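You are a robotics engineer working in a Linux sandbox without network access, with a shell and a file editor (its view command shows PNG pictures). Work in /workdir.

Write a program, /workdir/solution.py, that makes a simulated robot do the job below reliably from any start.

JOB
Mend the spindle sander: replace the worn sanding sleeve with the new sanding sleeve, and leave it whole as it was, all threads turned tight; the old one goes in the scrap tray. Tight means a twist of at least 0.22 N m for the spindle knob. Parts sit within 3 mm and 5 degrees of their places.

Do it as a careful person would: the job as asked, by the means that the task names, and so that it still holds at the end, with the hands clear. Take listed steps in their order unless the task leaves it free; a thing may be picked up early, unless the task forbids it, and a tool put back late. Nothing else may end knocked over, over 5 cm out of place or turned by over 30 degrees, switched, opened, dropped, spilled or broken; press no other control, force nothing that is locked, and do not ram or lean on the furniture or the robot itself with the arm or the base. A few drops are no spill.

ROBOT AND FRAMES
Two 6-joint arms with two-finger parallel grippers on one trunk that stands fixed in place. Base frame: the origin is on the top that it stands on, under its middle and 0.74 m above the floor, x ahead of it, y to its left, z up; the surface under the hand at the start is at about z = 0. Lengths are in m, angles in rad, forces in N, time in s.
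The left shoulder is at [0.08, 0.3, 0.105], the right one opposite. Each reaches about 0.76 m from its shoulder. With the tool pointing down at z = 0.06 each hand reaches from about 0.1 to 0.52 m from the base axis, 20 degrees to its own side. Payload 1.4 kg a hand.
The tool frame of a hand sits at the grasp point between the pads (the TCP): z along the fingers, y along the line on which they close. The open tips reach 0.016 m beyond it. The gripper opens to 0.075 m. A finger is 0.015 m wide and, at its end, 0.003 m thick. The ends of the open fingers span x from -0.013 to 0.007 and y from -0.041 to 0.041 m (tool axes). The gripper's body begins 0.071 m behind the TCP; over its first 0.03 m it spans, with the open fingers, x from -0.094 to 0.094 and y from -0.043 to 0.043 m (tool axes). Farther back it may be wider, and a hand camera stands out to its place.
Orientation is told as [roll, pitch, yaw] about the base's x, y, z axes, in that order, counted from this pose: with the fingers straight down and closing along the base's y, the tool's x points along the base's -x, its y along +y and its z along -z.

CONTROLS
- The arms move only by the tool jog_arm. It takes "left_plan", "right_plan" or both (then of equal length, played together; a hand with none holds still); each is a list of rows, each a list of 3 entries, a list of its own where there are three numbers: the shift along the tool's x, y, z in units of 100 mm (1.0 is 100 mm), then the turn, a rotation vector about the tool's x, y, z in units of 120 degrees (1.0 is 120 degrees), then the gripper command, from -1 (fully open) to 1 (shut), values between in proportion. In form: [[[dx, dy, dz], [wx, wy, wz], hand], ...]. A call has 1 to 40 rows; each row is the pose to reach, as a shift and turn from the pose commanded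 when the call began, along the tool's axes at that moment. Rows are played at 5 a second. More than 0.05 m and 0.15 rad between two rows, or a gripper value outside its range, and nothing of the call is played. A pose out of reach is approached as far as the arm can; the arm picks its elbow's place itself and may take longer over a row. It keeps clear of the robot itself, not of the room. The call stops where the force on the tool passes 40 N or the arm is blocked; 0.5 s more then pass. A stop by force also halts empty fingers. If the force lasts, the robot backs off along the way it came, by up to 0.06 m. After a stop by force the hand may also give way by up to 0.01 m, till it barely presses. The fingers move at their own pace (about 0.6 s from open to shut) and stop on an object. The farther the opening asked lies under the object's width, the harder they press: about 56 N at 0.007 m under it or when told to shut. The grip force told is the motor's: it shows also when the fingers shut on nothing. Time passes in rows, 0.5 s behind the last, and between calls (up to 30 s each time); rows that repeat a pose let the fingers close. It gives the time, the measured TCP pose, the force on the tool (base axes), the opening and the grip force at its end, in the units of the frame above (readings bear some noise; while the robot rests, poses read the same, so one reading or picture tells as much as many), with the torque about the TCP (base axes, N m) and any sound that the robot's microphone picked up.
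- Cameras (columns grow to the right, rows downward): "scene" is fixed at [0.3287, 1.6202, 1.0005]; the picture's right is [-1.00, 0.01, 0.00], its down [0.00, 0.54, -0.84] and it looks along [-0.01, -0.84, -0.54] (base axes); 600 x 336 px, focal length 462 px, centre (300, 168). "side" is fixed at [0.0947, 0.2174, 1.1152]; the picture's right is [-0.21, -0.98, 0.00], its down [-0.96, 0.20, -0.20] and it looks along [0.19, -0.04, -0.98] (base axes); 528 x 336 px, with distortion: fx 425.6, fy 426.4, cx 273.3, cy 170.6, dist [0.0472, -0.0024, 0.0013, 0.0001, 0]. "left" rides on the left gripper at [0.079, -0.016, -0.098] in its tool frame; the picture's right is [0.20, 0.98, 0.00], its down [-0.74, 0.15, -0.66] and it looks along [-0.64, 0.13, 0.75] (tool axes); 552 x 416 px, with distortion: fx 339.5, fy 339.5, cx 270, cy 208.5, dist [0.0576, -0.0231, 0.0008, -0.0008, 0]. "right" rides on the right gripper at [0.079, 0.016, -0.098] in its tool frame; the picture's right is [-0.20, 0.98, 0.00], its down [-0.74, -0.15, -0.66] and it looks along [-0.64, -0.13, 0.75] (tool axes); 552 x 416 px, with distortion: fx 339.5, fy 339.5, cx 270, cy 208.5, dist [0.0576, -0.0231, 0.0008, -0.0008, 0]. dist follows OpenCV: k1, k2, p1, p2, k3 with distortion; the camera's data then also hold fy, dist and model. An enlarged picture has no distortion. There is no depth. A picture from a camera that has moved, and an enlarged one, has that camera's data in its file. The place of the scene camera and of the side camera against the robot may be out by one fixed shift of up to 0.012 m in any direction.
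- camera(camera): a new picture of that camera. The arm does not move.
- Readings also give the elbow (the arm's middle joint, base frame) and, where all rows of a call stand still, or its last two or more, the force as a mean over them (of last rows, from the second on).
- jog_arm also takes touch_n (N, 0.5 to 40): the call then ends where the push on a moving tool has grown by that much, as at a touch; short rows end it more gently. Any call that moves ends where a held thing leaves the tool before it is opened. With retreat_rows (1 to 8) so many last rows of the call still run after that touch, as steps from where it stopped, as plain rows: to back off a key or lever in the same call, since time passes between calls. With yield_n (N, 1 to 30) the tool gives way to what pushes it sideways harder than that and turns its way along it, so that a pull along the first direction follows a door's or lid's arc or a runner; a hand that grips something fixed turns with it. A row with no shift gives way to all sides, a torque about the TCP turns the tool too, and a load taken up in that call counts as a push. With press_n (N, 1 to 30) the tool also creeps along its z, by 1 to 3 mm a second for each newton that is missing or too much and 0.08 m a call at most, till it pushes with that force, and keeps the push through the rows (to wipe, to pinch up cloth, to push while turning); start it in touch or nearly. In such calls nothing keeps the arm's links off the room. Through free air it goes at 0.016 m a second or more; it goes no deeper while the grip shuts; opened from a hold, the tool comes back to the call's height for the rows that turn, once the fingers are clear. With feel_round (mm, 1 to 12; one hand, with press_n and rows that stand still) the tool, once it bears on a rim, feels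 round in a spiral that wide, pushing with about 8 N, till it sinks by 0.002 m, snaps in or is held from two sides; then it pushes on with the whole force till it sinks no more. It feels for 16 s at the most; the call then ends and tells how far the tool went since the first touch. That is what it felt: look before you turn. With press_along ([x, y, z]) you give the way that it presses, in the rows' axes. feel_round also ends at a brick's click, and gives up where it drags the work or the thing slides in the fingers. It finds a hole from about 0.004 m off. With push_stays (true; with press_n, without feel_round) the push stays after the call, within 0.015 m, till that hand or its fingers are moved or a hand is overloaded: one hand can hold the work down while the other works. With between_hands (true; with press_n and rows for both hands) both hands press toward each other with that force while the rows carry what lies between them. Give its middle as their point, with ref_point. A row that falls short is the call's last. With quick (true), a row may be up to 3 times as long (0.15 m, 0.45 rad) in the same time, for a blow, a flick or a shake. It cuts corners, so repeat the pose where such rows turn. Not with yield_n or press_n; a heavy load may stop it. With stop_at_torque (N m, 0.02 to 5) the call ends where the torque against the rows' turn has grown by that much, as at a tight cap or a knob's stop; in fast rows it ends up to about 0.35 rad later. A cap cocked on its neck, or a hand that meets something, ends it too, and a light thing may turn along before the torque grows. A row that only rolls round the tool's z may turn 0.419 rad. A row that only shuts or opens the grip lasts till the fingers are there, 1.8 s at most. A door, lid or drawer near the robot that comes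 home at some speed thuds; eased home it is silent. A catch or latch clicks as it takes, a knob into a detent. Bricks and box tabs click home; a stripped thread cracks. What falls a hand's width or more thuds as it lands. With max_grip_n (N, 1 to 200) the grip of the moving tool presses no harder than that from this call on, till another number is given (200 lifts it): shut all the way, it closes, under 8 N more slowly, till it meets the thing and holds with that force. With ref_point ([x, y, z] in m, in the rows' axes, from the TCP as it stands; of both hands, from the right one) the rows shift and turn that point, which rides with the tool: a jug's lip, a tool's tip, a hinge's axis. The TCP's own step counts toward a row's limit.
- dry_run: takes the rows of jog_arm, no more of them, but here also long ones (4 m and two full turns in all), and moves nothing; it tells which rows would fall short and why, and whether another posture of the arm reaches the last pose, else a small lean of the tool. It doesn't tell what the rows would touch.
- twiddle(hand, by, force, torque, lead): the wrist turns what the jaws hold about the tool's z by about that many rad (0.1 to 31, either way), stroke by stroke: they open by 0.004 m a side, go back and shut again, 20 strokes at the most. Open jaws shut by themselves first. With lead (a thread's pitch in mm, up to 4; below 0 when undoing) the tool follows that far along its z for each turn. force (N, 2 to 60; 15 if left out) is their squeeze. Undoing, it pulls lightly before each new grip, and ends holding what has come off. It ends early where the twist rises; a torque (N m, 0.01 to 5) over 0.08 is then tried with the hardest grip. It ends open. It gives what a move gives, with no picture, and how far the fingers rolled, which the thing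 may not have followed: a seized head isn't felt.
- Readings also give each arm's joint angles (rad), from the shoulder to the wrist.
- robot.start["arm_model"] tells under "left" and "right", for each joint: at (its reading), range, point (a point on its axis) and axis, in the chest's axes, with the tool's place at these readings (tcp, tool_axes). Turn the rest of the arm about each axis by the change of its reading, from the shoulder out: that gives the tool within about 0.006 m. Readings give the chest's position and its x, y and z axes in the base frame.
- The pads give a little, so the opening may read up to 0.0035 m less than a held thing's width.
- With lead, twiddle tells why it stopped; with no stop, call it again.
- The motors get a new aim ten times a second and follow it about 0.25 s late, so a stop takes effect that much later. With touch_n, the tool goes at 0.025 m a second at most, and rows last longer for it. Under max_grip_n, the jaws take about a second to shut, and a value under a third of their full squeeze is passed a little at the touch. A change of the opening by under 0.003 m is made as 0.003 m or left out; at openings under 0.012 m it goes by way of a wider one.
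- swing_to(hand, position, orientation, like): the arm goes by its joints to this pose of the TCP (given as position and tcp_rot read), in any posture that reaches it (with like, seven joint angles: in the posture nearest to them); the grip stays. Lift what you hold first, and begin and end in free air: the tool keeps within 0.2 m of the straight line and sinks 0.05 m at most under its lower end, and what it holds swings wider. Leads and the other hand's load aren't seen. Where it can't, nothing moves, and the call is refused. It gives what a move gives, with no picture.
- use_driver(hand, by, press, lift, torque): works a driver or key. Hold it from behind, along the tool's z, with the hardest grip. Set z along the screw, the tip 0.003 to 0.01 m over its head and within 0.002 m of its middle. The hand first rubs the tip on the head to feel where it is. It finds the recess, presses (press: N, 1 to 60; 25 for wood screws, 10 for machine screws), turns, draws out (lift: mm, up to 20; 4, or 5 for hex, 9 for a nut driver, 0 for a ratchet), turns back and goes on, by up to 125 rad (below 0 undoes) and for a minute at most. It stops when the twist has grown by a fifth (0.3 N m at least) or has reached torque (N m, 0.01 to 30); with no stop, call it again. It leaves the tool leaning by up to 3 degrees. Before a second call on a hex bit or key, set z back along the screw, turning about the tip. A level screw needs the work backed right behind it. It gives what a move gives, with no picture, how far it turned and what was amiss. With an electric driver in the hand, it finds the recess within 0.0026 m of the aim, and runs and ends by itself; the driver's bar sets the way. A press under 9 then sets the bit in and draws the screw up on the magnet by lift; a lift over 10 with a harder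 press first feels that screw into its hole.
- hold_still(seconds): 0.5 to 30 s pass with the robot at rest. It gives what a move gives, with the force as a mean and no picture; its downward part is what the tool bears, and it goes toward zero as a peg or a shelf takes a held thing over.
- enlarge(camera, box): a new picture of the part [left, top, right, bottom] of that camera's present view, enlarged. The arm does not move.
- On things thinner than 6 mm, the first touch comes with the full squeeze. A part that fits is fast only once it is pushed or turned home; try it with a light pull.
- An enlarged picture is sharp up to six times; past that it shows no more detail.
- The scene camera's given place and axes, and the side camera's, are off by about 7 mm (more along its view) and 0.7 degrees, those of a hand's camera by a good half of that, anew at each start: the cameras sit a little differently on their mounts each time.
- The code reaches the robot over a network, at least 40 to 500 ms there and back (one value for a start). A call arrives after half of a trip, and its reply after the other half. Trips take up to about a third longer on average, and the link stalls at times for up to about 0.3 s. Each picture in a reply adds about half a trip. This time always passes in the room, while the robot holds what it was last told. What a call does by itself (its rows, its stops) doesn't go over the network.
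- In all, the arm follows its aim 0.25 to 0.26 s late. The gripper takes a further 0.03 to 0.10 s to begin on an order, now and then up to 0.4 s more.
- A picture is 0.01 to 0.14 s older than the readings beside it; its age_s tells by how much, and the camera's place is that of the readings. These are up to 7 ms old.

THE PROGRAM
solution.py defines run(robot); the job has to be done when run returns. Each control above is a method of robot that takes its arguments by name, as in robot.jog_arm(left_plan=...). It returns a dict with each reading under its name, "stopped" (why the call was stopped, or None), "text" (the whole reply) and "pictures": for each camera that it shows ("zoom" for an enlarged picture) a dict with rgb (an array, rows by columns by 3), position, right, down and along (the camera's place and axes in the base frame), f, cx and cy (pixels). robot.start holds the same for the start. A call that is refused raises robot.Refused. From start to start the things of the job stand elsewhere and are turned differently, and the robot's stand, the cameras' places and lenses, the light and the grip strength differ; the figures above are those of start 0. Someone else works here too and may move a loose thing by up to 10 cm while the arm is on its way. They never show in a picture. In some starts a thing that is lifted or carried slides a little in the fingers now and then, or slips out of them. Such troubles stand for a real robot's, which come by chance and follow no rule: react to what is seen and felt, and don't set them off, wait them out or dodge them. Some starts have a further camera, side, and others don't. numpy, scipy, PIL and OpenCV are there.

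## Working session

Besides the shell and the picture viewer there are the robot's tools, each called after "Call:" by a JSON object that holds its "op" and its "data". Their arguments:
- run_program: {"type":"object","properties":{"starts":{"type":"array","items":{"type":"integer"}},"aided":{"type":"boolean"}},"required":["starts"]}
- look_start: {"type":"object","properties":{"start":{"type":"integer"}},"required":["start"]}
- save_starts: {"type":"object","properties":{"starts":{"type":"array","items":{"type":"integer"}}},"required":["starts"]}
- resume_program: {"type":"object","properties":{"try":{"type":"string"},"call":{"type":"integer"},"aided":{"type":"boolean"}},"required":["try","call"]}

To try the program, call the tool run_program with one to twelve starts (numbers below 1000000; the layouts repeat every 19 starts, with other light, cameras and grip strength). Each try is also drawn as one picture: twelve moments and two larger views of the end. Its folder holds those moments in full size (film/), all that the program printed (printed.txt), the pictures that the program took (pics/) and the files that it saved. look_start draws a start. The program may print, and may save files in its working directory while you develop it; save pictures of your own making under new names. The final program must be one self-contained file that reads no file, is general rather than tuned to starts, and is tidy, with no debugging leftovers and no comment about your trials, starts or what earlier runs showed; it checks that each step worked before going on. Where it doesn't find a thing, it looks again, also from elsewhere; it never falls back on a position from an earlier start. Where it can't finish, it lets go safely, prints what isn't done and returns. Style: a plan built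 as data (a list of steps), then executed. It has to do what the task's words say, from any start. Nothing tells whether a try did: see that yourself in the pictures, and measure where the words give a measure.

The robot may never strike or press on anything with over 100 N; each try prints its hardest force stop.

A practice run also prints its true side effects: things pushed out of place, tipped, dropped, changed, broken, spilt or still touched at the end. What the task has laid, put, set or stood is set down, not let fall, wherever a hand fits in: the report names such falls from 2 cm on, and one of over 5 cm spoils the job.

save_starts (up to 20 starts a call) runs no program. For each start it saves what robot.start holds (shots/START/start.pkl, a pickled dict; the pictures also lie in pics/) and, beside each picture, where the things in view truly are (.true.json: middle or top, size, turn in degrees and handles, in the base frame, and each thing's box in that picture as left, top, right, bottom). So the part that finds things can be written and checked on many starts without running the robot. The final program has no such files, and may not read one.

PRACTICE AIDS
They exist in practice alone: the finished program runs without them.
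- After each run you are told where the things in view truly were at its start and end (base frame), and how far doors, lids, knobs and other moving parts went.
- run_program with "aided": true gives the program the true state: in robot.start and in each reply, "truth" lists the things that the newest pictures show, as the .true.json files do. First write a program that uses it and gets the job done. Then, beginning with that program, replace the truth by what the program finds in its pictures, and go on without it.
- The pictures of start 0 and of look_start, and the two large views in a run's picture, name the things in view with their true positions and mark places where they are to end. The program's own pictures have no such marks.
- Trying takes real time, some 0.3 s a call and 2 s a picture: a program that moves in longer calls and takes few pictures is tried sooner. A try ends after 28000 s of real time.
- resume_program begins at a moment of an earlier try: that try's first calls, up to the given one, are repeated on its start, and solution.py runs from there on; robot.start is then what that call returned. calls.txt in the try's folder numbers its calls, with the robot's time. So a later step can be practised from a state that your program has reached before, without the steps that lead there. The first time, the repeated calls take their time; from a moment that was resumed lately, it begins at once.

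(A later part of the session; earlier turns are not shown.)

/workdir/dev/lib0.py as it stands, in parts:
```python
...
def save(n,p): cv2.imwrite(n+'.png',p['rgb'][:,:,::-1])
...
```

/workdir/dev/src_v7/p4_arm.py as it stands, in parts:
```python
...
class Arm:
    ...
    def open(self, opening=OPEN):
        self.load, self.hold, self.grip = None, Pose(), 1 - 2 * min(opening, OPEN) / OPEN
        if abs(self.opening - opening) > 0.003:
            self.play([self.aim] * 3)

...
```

View /workdir/runs/052_start6011/film.png

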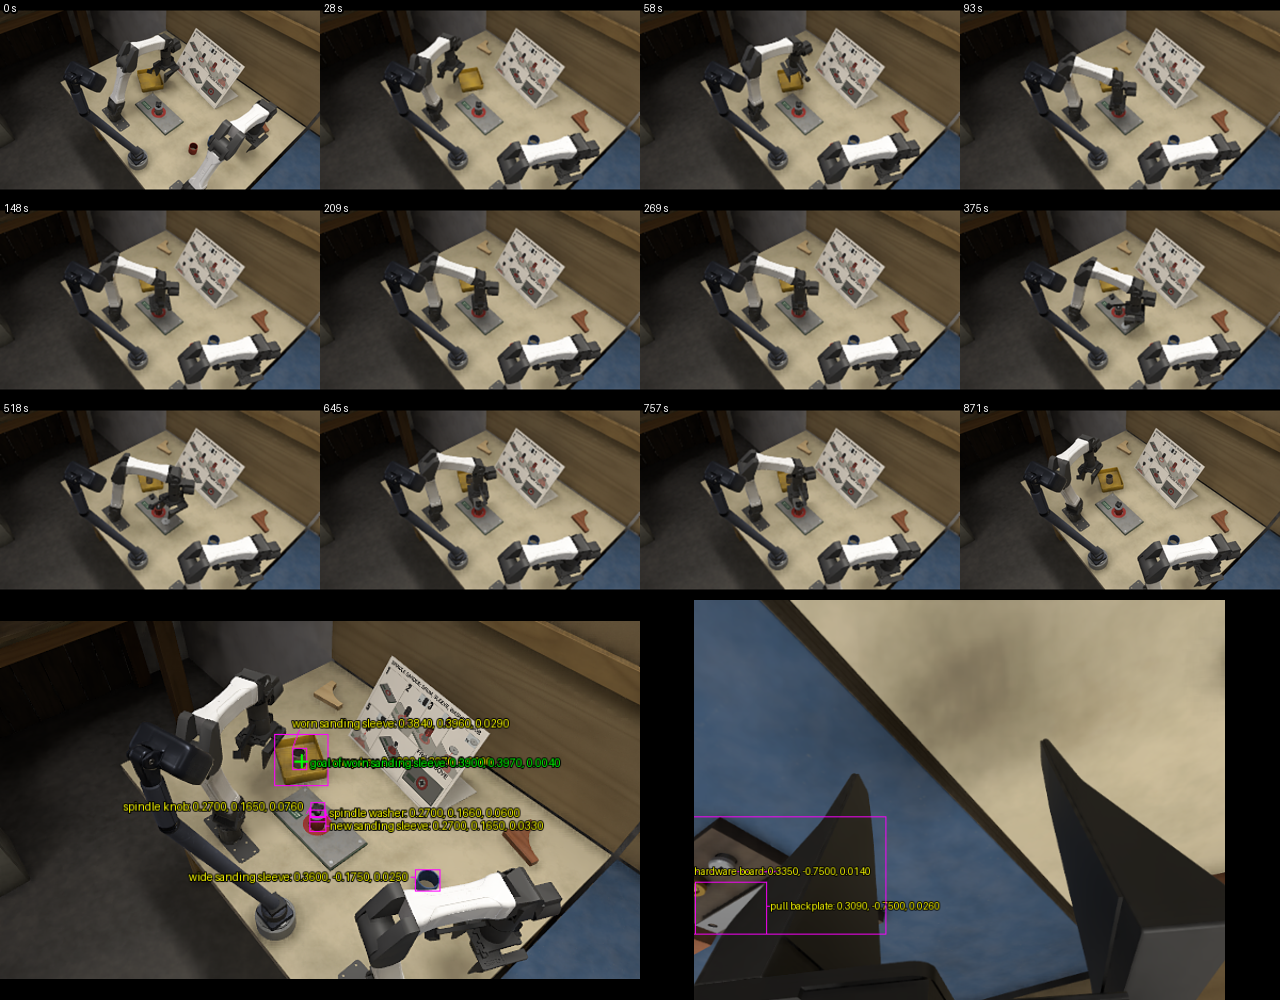

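View /workdir/runs/052_start7017/film.png

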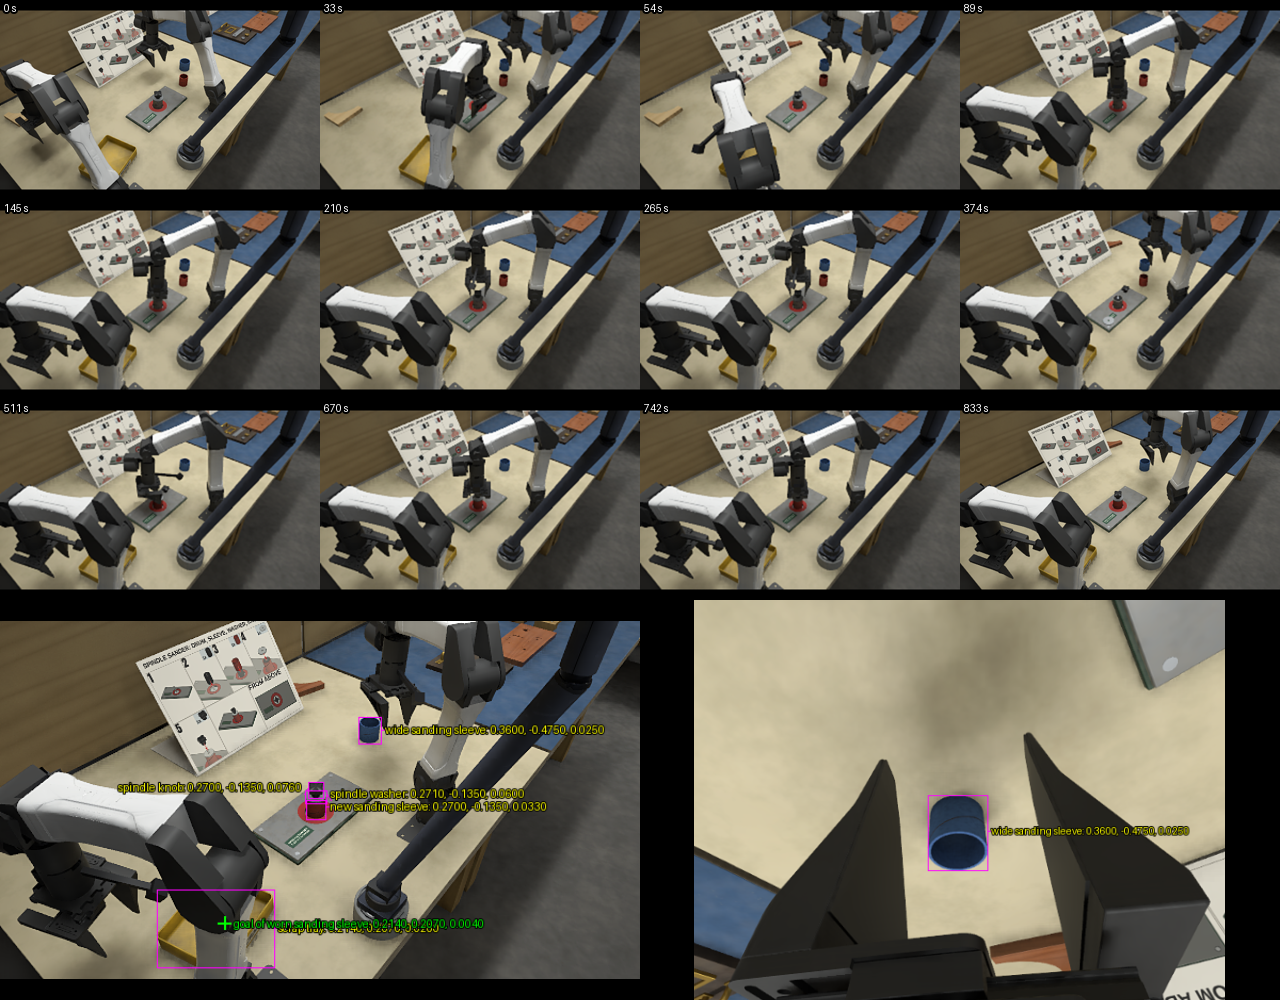

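View /workdir/runs/052_start7020/film.png

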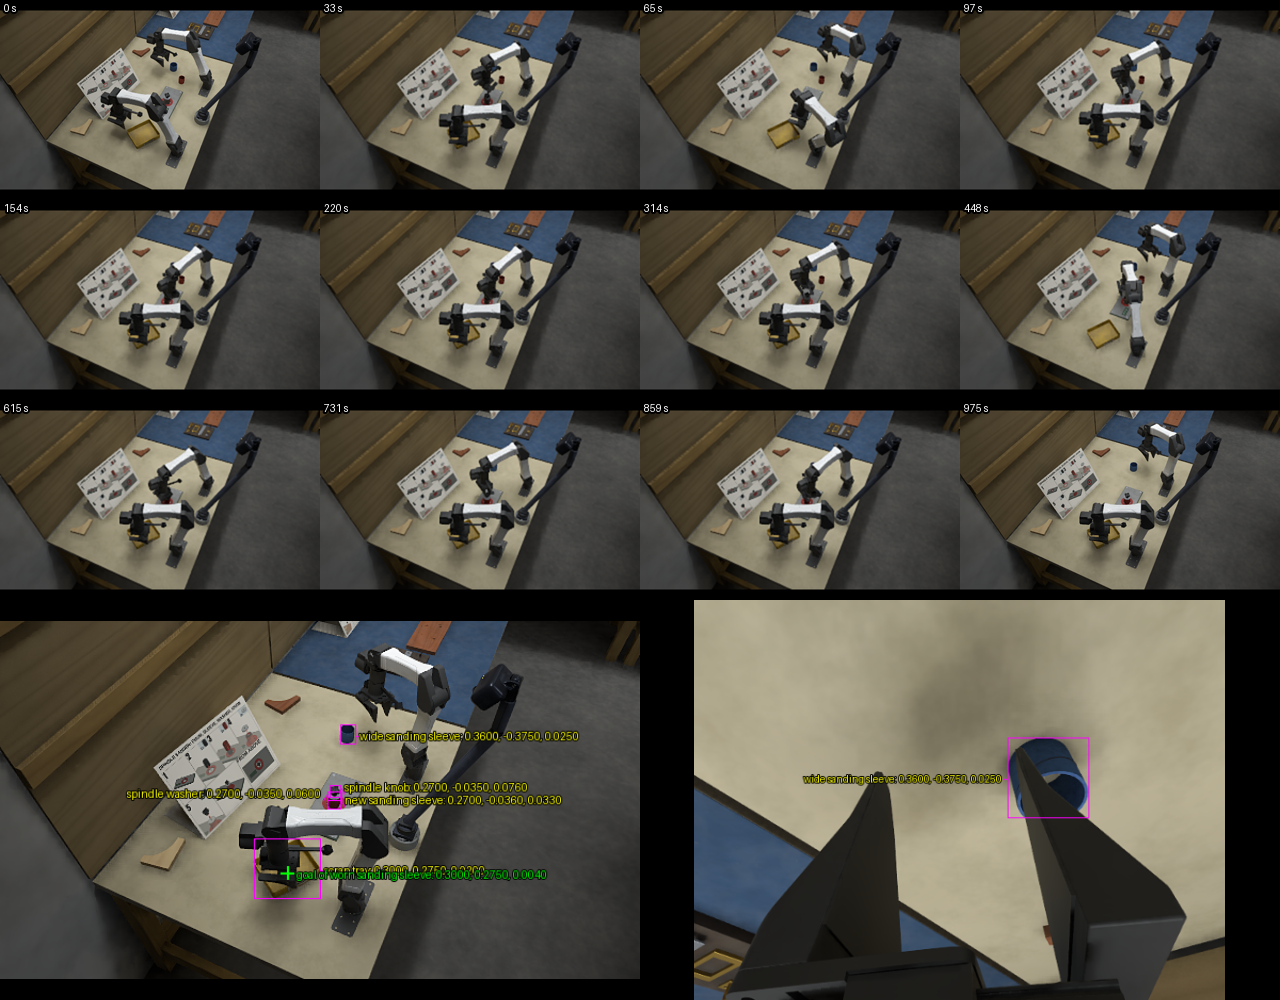

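```bash
cd /workdir && for s in 6011 7017 7020; do echo == $s; ls runs/052_start$s; ls runs/052_start$s/pics | grep png | tr '\n' ' '; echo; done; head -20 runs/052_start7020/calls.txt; sed -n 1130,1467p solution.py
```

```text
== 6011
calls.txt
film
film.png
pics
printed.txt
solution.py
000_left.png 000_right.png 000_scene.png 000_side.png 005_scene.png 006_side.png 009_left.png 013_left.png 016_left.png 018_left.png 021_left.png 023_left.png 027_right.png 030_right.png 032_right.png 034_right.png 038_scene.png 039_side.png 043_left.png 047_left.png 049_scene.png 050_side.png 053_right.png 057_right.png 064_left.png 082_left.png 092_left.png 102_left.png 112_left.png 122_left.png 131_left.png 141_left.png 151_left.png 160_left.png 171_left.png 180_left.png 190_left.png 205_left.png 212_left.png 219_left.png 226_left.png 237_left.png 245_left.png 254_left.png 261_left.png 264_left.png 279_left.png 280_left.png 286_left.png 296_left.png 303_left.png 305_left.png 328_left.png 336_left.png 342_left.png 347_left.png 351_left.png 357_left.png 363_left.png 370_left.png 372_left.png 390_left.png 396_left.png 404_left.png 411_left.png 415_left.png 434_left.png 436_left.png 449_left.png 457_left.png 465_left.png 474_left.png 482_left.png 490_left.png 499_left.png 507_left.png 514_left.png 523_left.png 530_left.png 539_left.png 554_left.png 
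== 7017
calls.txt
film
film.png
pics
printed.txt
solution.py
000_left.png 000_right.png 000_scene.png 000_side.png 005_scene.png 006_side.png 009_right.png 013_right.png 015_right.png 018_right.png 020_right.png 022_right.png 026_left.png 029_left.png 031_left.png 033_left.png 036_scene.png 037_side.png 041_left.png 045_left.png 047_scene.png 048_side.png 051_right.png 055_right.png 060_right.png 078_right.png 088_right.png 098_right.png 108_right.png 119_right.png 128_right.png 138_right.png 147_right.png 156_right.png 166_right.png 175_right.png 184_right.png 193_right.png 207_right.png 215_right.png 222_right.png 229_right.png 240_right.png 249_left.png 258_left.png 265_left.png 268_left.png 283_left.png 284_left.png 292_right.png 302_right.png 309_right.png 311_right.png 334_right.png 340_right.png 347_right.png 354_right.png 356_right.png 374_right.png 380_right.png 386_right.png 389_right.png 396_right.png 403_right.png 410_right.png 412_right.png 430_right.png 432_right.png 446_right.png 454_right.png 461_right.png 470_right.png 477_right.png 484_right.png 493_right.png 500_right.png 508_right.png 516_right.png 524_right.png 531_right.png 555_right.png 
== 7020
calls.txt
film
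film.png
pics
printed.txt
solution.py
000_left.png 000_right.png 000_scene.png 000_side.png 005_scene.png 006_side.png 010_right.png 014_right.png 016_right.png 019_right.png 021_right.png 024_right.png 028_left.png 031_left.png 033_left.png 036_left.png 039_scene.png 040_side.png 044_left.png 047_left.png 050_scene.png 051_side.png 055_right.png 058_right.png 064_right.png 082_right.png 092_right.png 102_right.png 112_right.png 122_right.png 131_right.png 141_right.png 150_right.png 159_right.png 169_right.png 178_right.png 187_right.png 202_right.png 209_right.png 216_right.png 228_right.png 232_right.png 239_left.png 249_left.png 255_left.png 259_left.png 273_left.png 274_left.png 283_right.png 292_right.png 300_right.png 302_right.png 325_right.png 332_right.png 340_right.png 347_right.png 349_right.png 367_right.png 373_right.png 380_right.png 388_right.png 390_right.png 408_right.png 412_right.png 424_right.png 434_right.png 441_right.png 450_right.png 457_right.png 465_right.png 472_right.png 480_right.png 487_right.png 494_right.png 502_right.png 510_right.png 534_right.png 
1 1.1 s jog_arm
2 4.0 s jog_arm
3 6.8 s jog_arm
4 7.4 s camera
5 8.1 s camera
6 9.9 s dry_run
7 14.1 s jog_arm
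8 14.7 s camera
9 16.0 s dry_run
10 19.2 s jog_arm
11 19.8 s camera
12 23.4 s jog_arm
13 23.9 s camera
14 27.0 s jog_arm
15 27.5 s camera
16 30.2 s jog_arm
17 30.7 s camera
18 33.2 s jog_arm
19 33.7 s camera
20 38.6 s jog_arm
                    and all(self.has_room(part, pose, at, leeway) for at in (tool, back))
                    and arm.reaches(lifted(back), back, lifted(tool, part, grip.inverse()), tool)):
                return pose
        return None

    def target(self, arm, part, places, grip):
        """The pose to give a part at the first of these places that the arm can bring it to."""
        for place in places:
            if self.on_spindle(place.p) and -grip.R[2, 2] < np.cos(part.steepest):
                continue
            roll = self.roll
            if part is self.knob and self.on_spindle(place.p):
                roll = pi / 2       # leaves a half turn for the thread
            elif abs(place.R[2, 2]) < 0.5:
                roll = pi * (grip.R[2, 0] < 0)      # its top toward the arm, which can then stand it up
            elif place.R[2, 2] < 0:
                roll = 0.33         # lets the arm take it from the side and lay it over
            poses = [place.turned(yaw * Z, part.middle(place)) for yaw in np.arange(24) * pi / 12]
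            pose = self.handiest(arm, part, poses, grip, roll, part.leeway)
            if pose:
                return pose
        return None

    def destination(self, arm, places):
        """The same for the part in the hand, which has to go somewhere."""
        pose = self.target(arm, arm.load, places, arm.hold.inverse())
        if pose is None:
            raise Trouble(f"the {arm.name} arm finds no place for the {arm.load.name}")
        return pose

    def plan(self, part, arms, places):
        """An arm, the part's frame and the grip in it to take it by, and its pose at one of the places."""
        for arm in sorted(arms, key=lambda arm: max(apart(arm.foot, pose.p) for pose in [part.pose] + places[:1])):
            self.park(but=arm)
            for grip in part.grips:
                start = self.handiest(arm, part, part.alike(part.pose), grip, self.roll)
                end = start and self.target(arm, part, places, grip)
                if end:
                    return arm, start, grip, end
        return None

    def confirm(self, arm, part, pose, near):
        """The part's frame nearest to a pose, as the hand sees it now."""
        if self.sees(part, self.look(arm), part.middle(pose), near):
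            part.pose = min(part.alike(part.pose), key=pose.angle_to)
            if part.pose.angle_to(pose) < 0.5:
                return part.pose
        raise Trouble(f"the {part.name} is not where it should be")

    def pick(self, arm, part, start, grip):
        back = drawn_back(start @ grip)
        self.go(arm, back)
        arm.open(part.width + GAP)
        arm.move(back)
        start = self.confirm(arm, part, start, 0.02)
        arm.move((start @ grip).at_height(arm.pose.p[2]))
        arm.move((start @ grip).at_height(min(part.span(start)[1] + 0.026, arm.pose.p[2])))
        grips, part.grips = part.grips, sorted(part.grips, key=lambda other: other is grip)     # last, should it fail
        if arm.lower(start @ grip) > 0.006:
            raise Trouble(f"the fingers did not get down to the {part.name}")
        if self.on_spindle(start.p) or self.sight_gap((arm.pose @ arm.mount).p, part.middle(start)) > 0.03:
            start = self.confirm(arm, part, start, 0.006)
        arm.move(arm.aimed + arm.miss(start @ grip) * FLAT)
        arm.close_on(part)
        part.grips = grips
        self.lift(arm)

    def lift(self, arm):
        arm.move(arm.aimed + 0.014 * Z, 0.004)
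        if (arm.aimed.p - arm.pose.p)[2] > 0.008:
            name = arm.load.name
            self.release(arm)
            raise Trouble(f"the {name} is stuck")
        arm.rise()

    def measure_hold(self, arm):
        """Looks at how the part lies in the fingers."""
        part, view = arm.load, self.look(arm).seen_from(arm.mount)
        fit = part.fit(view, arm.first_hold, [0.004, 0.001, 0.014, 0.02, 0.3, 0.02])
        if fit.share < part.enough:
            swung = part.fit(view, arm.first_hold, [0.012, 0.001, 0.014, 0.02, 0.8, 0.02])
            fit = swung if swung.share > fit.share + 0.2 else fit
        if fit.share < 0.85 * part.enough:
            raise Trouble(f"the {part.name} lies askew in the fingers")
        arm.hold = fit.pose

    def set_down(self, arm, end):
        part, tool = arm.load, end @ arm.hold.inverse()
        self.poor_places.append(end.p)
        arm.move(tool.at_height(arm.pose.p[2]))
        arm.move(tool + 0.04 * Z)
        if arm.lower(tool + 0.006 * Z) > 0.014:
            raise Trouble(f"something is in the way of the {part.name}")
        arm.lower(tool + -0.012 * Z, 0.004)
        self.release(arm)
        self.poor_places.pop()
        part.pose = part.settled(end)

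    def release(self, arm):
        part = arm.load
        part.pose = arm.pose @ arm.hold
        arm.ease()
        arm.open(part.width + GAP)
        arm.move(drawn_back(arm.aimed), 0.012)

    def insert(self, arm, end):
        """Lowers the held part onto the spindle, and tries again a little aside where it jams."""
        part = arm.load
        for aside in TRIES:
            above = end.at_height(part.mouth + 0.004) + aside
            arm.move(above @ arm.hold.inverse() + 0.045 * Z)
            self.measure_hold(arm)      # up here no mirror image of it merges with its outline
            tool = above @ arm.hold.inverse()
            arm.settle(tool, 0.0015)
            self.look(arm)
            arm.settle(tool)
            left = arm.lower(tool + -min(0.016, above.p[2] - part.seat) * Z, 0.003)
            if part is self.knob and left < 0.0045 and self.engage(arm):
                return
            if part is not self.knob and left < 0.003 and arm.lower(end @ arm.hold.inverse() + -0.005 * Z) < 0.008:
                return
            arm.move(arm.aimed.at_height(tool.p[2] + 0.002))
        raise Trouble(f"the {part.name} does not go onto the spindle")

    def put(self, arm, end):
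        part = arm.load
        self.go(arm, end @ arm.hold.inverse())
        if self.on_spindle(end.p):
            self.insert(arm, end)
            self.release(arm)
        else:
            self.measure_hold(arm)
            self.set_down(arm, end)
            end = part.pose
        self.confirm(arm, part, end, 0.01)
        part.upset = part.pose.R[2, 2] < 0.9

    def fetch(self, part, arms, places):
        """Gets the part into one of these hands, ready for one of the places; gives the arm and the pose there.

        Where no grip serves both ends, the part is first stood on the plate, or else laid there, and taken anew.
        """
        for _ in range(6):
            spots = [spot for spot in self.free_spots(part, self.arms_from(places[0].p)[0])
                     if apart(spot.p, part.middle(part.pose)) > 0.02]
            plan = direct = self.plan(part, arms, places)
            plan = plan or self.plan(part, self.arms, spots)
            if plan is None:
                self.poor_places.append(part.middle(part.pose))
                plan = self.plan(part, self.arms, part.lying(spots))
            if plan is None:
                break
            arm, start, grip, end = plan
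            self.pick(arm, part, start, grip)
            if direct:
                return arm, end
            self.put(arm, end)
        raise Trouble(f"no arm can bring the {part.name} to its place")

    def lay_aside(self, part):
        arm, spots = self.worker, self.free_spots(part, self.worker)
        if arm.load:
            self.put(arm, self.destination(arm, spots))
        elif apart(part.middle(part.pose), self.spindle) < 0.075:
            self.put(*self.fetch(part, [arm], spots))

    def mount(self, part):
        if not self.on_spindle(part.pose.p) or part.pose.p[2] > part.seat + 0.002:
            self.put(*self.fetch(part, [self.worker], [Pose(self.spindle + part.seat * Z)]))

    def scrap(self, part, tray):
        fallen, part.fallen = part.fallen, False
        if self.in_tray(part) and not fallen:
            return
        arm, end = self.fetch(part, self.arms, self.tray_spots())
        self.go(arm, end @ arm.hold.inverse())
        if not self.sees(tray, self.look(arm), end.p, 0.12):
            raise Trouble("the scrap tray is not where it was")
        self.put(arm, self.destination(arm, self.tray_spots()))
        if not (self.sees(tray, self.look(arm), tray.pose.p, 0.03) and self.in_tray(part)):
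            raise Trouble(f"the {part.name} is not seen in the scrap tray")

    # The thread

    def grip_knob(self, roll):
        """Closes on the knob on the spindle, between the lobes that bring the wrist nearest that roll."""
        arm, knob = self.worker, self.knob
        grip = knob.grip(*knob.holds[0])
        arm.open(0.06)
        if not self.on_spindle(arm.pose.p):
            self.go(arm, arm.facing(self.spindle, roll))
        arm.spin(roll - arm.roll(arm.aimed), self.spindle)
        fit = self.fit_on_spindle(knob, self.look(arm))
        if fit.share < knob.enough:
            raise Trouble("the knob is not seen on the spindle")
        poses = knob.alike(Pose(self.spindle, fit.pose.upright().R).at_height(fit.pose.p[2]))
        knob.pose = min((pose for pose in poses if abs(arm.roll(pose @ grip)) < 2),
                        key=lambda pose: abs(arm.roll(pose @ grip) - roll))
        tool = knob.pose @ grip
        if arm.pose.p[2] > tool.p[2] + 0.004:
            arm.move(tool.at_height(arm.aimed.p[2]))
            if arm.lower(tool) > 0.003:
                raise Trouble("the fingers did not get down to the knob")
        arm.settle(tool, 0.002)
        arm.close_on(knob)
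        return arm

    def stroke(self, arm, roll, **options):
        angle = roll - arm.roll(arm.aimed)
        return arm.spin(angle, self.spindle, PITCH * angle / (2 * pi), **options)

    def comes_off(self, arm):
        """Pulls lightly on the knob."""
        height, aimed = arm.pose.p[2], arm.aimed
        arm.move(aimed.at_height(height + 0.01), 0.004)
        if arm.pose.p[2] > height + 0.0025:
            return True
        arm.move(aimed.at_height(height))
        return False

    def unscrew(self, knob):
        if not self.on_spindle(knob.pose.p):
            return
        for _ in range(24):
            arm = self.grip_knob(-pi / 2)
            self.stroke(arm, pi / 2)
            if self.comes_off(arm):
                self.lift(arm)
                return
        raise Trouble("the knob does not come off")

    def engage(self, arm):
        """Gives the knob its first half turn; tells whether the thread took."""
        arm.ease(0.0025)
        self.stroke(arm, -pi / 2)
        if not self.comes_off(arm):
            return True
        self.stroke(arm, pi / 2)
        return False

    def run_down(self, knob):
        self.mount(knob)
        for _ in range(24):
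            arm = self.grip_knob(pi / 2)
            arm.ease()
            if self.stroke(arm, -pi / 2, stop_at_torque=SNUG):
                return
        raise Trouble("the knob does not come down")

    def tighten(self, knob):
        """Turns the knob on bit by bit till it bears the full torque at rest."""
        self.run_down(knob)
        arm, twist = self.grip_knob(pi / 2), 0
        arm.ease()
        while twist < TIGHT and arm.roll(arm.aimed) > -pi / 2:
            arm.spin(-0.08, self.spindle)
            twist = arm.twist()
        self.release(arm)
        if twist < TIGHT:
            raise Trouble("the knob does not get tight")
        if self.confirm(arm, knob, knob.pose, 0.01).p[2] > knob.tight + 0.0025:
            self.unscrew(knob)
            raise Trouble("the knob jams before it is down")
        print(f"The knob bears {twist:.2f} N m.")

    # After trouble

    def clear_hand(self, arm):
        """Lets go of what sits on the spindle, and sets any other load down."""
        part = arm.load
        if part:
            foot = (arm.pose @ arm.hold).p
            if self.on_spindle(foot) and foot[2] < part.mouth - 0.002:
                self.release(arm)
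            else:
                spots, origin = self.free_spots(part, arm), [] if self.on_spindle(part.pose.p) else [part.pose]
                end = self.destination(arm, spots + origin + part.lying(spots))
                self.go(arm, end @ arm.hold.inverse())
                self.set_down(arm, end)
        elif arm.grip > 0:
            arm.open(arm.opening + GAP)
        arm.rise()
        arm.open()

    def recover(self, things):
        """Empties the hands and looks for these things afresh."""
        for arm in self.arms:
            self.clear_hand(arm)
        for thing in things:
            thing.upset = True
            self.locate(thing)


# ------------------------------------------------------------------------------ the plan

ATTEMPTS = (0, 0, -0.8, 0.8, 0, -0.4, 0.4, 0)      # the roll of the wrist in each attempt at a step


def steps(job):
    """Each step is its name, its action and the things that it acts on."""
    return [
        ("find the sander", job.locate, job.sander),
        ("calibrate the hands on its plate", job.calibrate),
        ("find the scrap tray", job.locate, job.tray),
        ("find the new sleeve", job.locate, job.new),
        ("unscrew the knob", job.unscrew, job.knob),
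        ("lay the knob aside", job.lay_aside, job.knob),
        ("lay the washer aside", job.lay_aside, job.washer),
        ("put the worn sleeve in the scrap tray", job.scrap, job.worn, job.tray),
        ("put the new sleeve on the drum", job.mount, job.new),
        ("put the washer back", job.mount, job.washer),
        ("put the knob back", job.mount, job.knob),
        ("tighten the knob", job.tighten, job.knob),
        ("take the hands away", job.park),
    ]


def succeeds(job, name, action, *things):
    for attempt, roll in enumerate(ATTEMPTS):
        job.roll = roll
        try:
            if attempt:
                job.recover(things)
            action(*things)
            return True
        except (Trouble, job.robot.Refused) as trouble:
            print(f"{name}: {trouble}")
    return False


def run(robot):
    job = Job(robot)
    plan = steps(job)
    while plan and succeeds(job, *plan[0]):
        print("Done:", plan.pop(0)[0])
    if plan:
        succeeds(job, "let go", job.recover, [])
        print("Not done:", "; ".join(step[0] for step in plan))
```

```bash
cd /workdir && python - <<'E'
from PIL import Image, ImageDraw
rows=[("6011",["237_left","342_left","347_left","351_left","357_left"]),
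      ("7017",["215_right","380_right","386_right","389_right","396_right"]),
      ("7020",["209_right","216_right","228_right","232_right","332_right"])]
W,H=368,277
sheet=Image.new("RGB",(W*5,H*3))
for r,(s,names) in enumerate(rows):
    for c,n in enumerate(names):
        im=Image.open(f"runs/052_start{s}/pics/{n}.png").convert("RGB").resize((W,H))
        ImageDraw.Draw(im).text((4,4),f"{s} {n}",fill=(255,0,255))
        sheet.paste(im,(c*W,r*H))
sheet.save("dev/sheet_052.png")
E
```

```text
(no output)
```

View /workdir/dev/sheet_052.png

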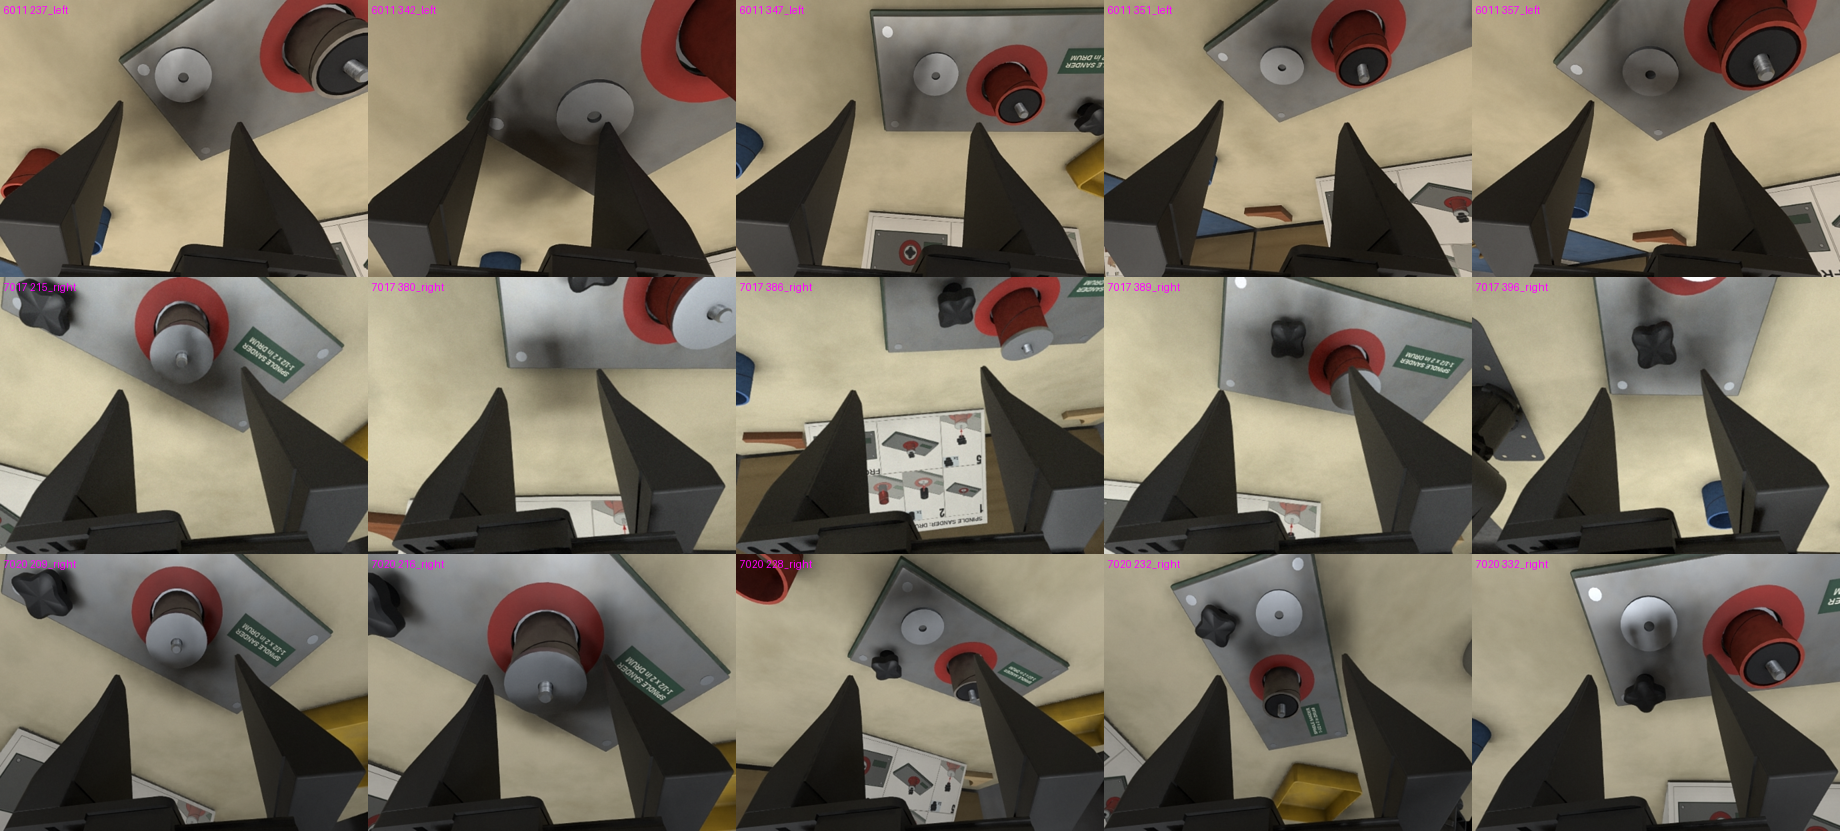

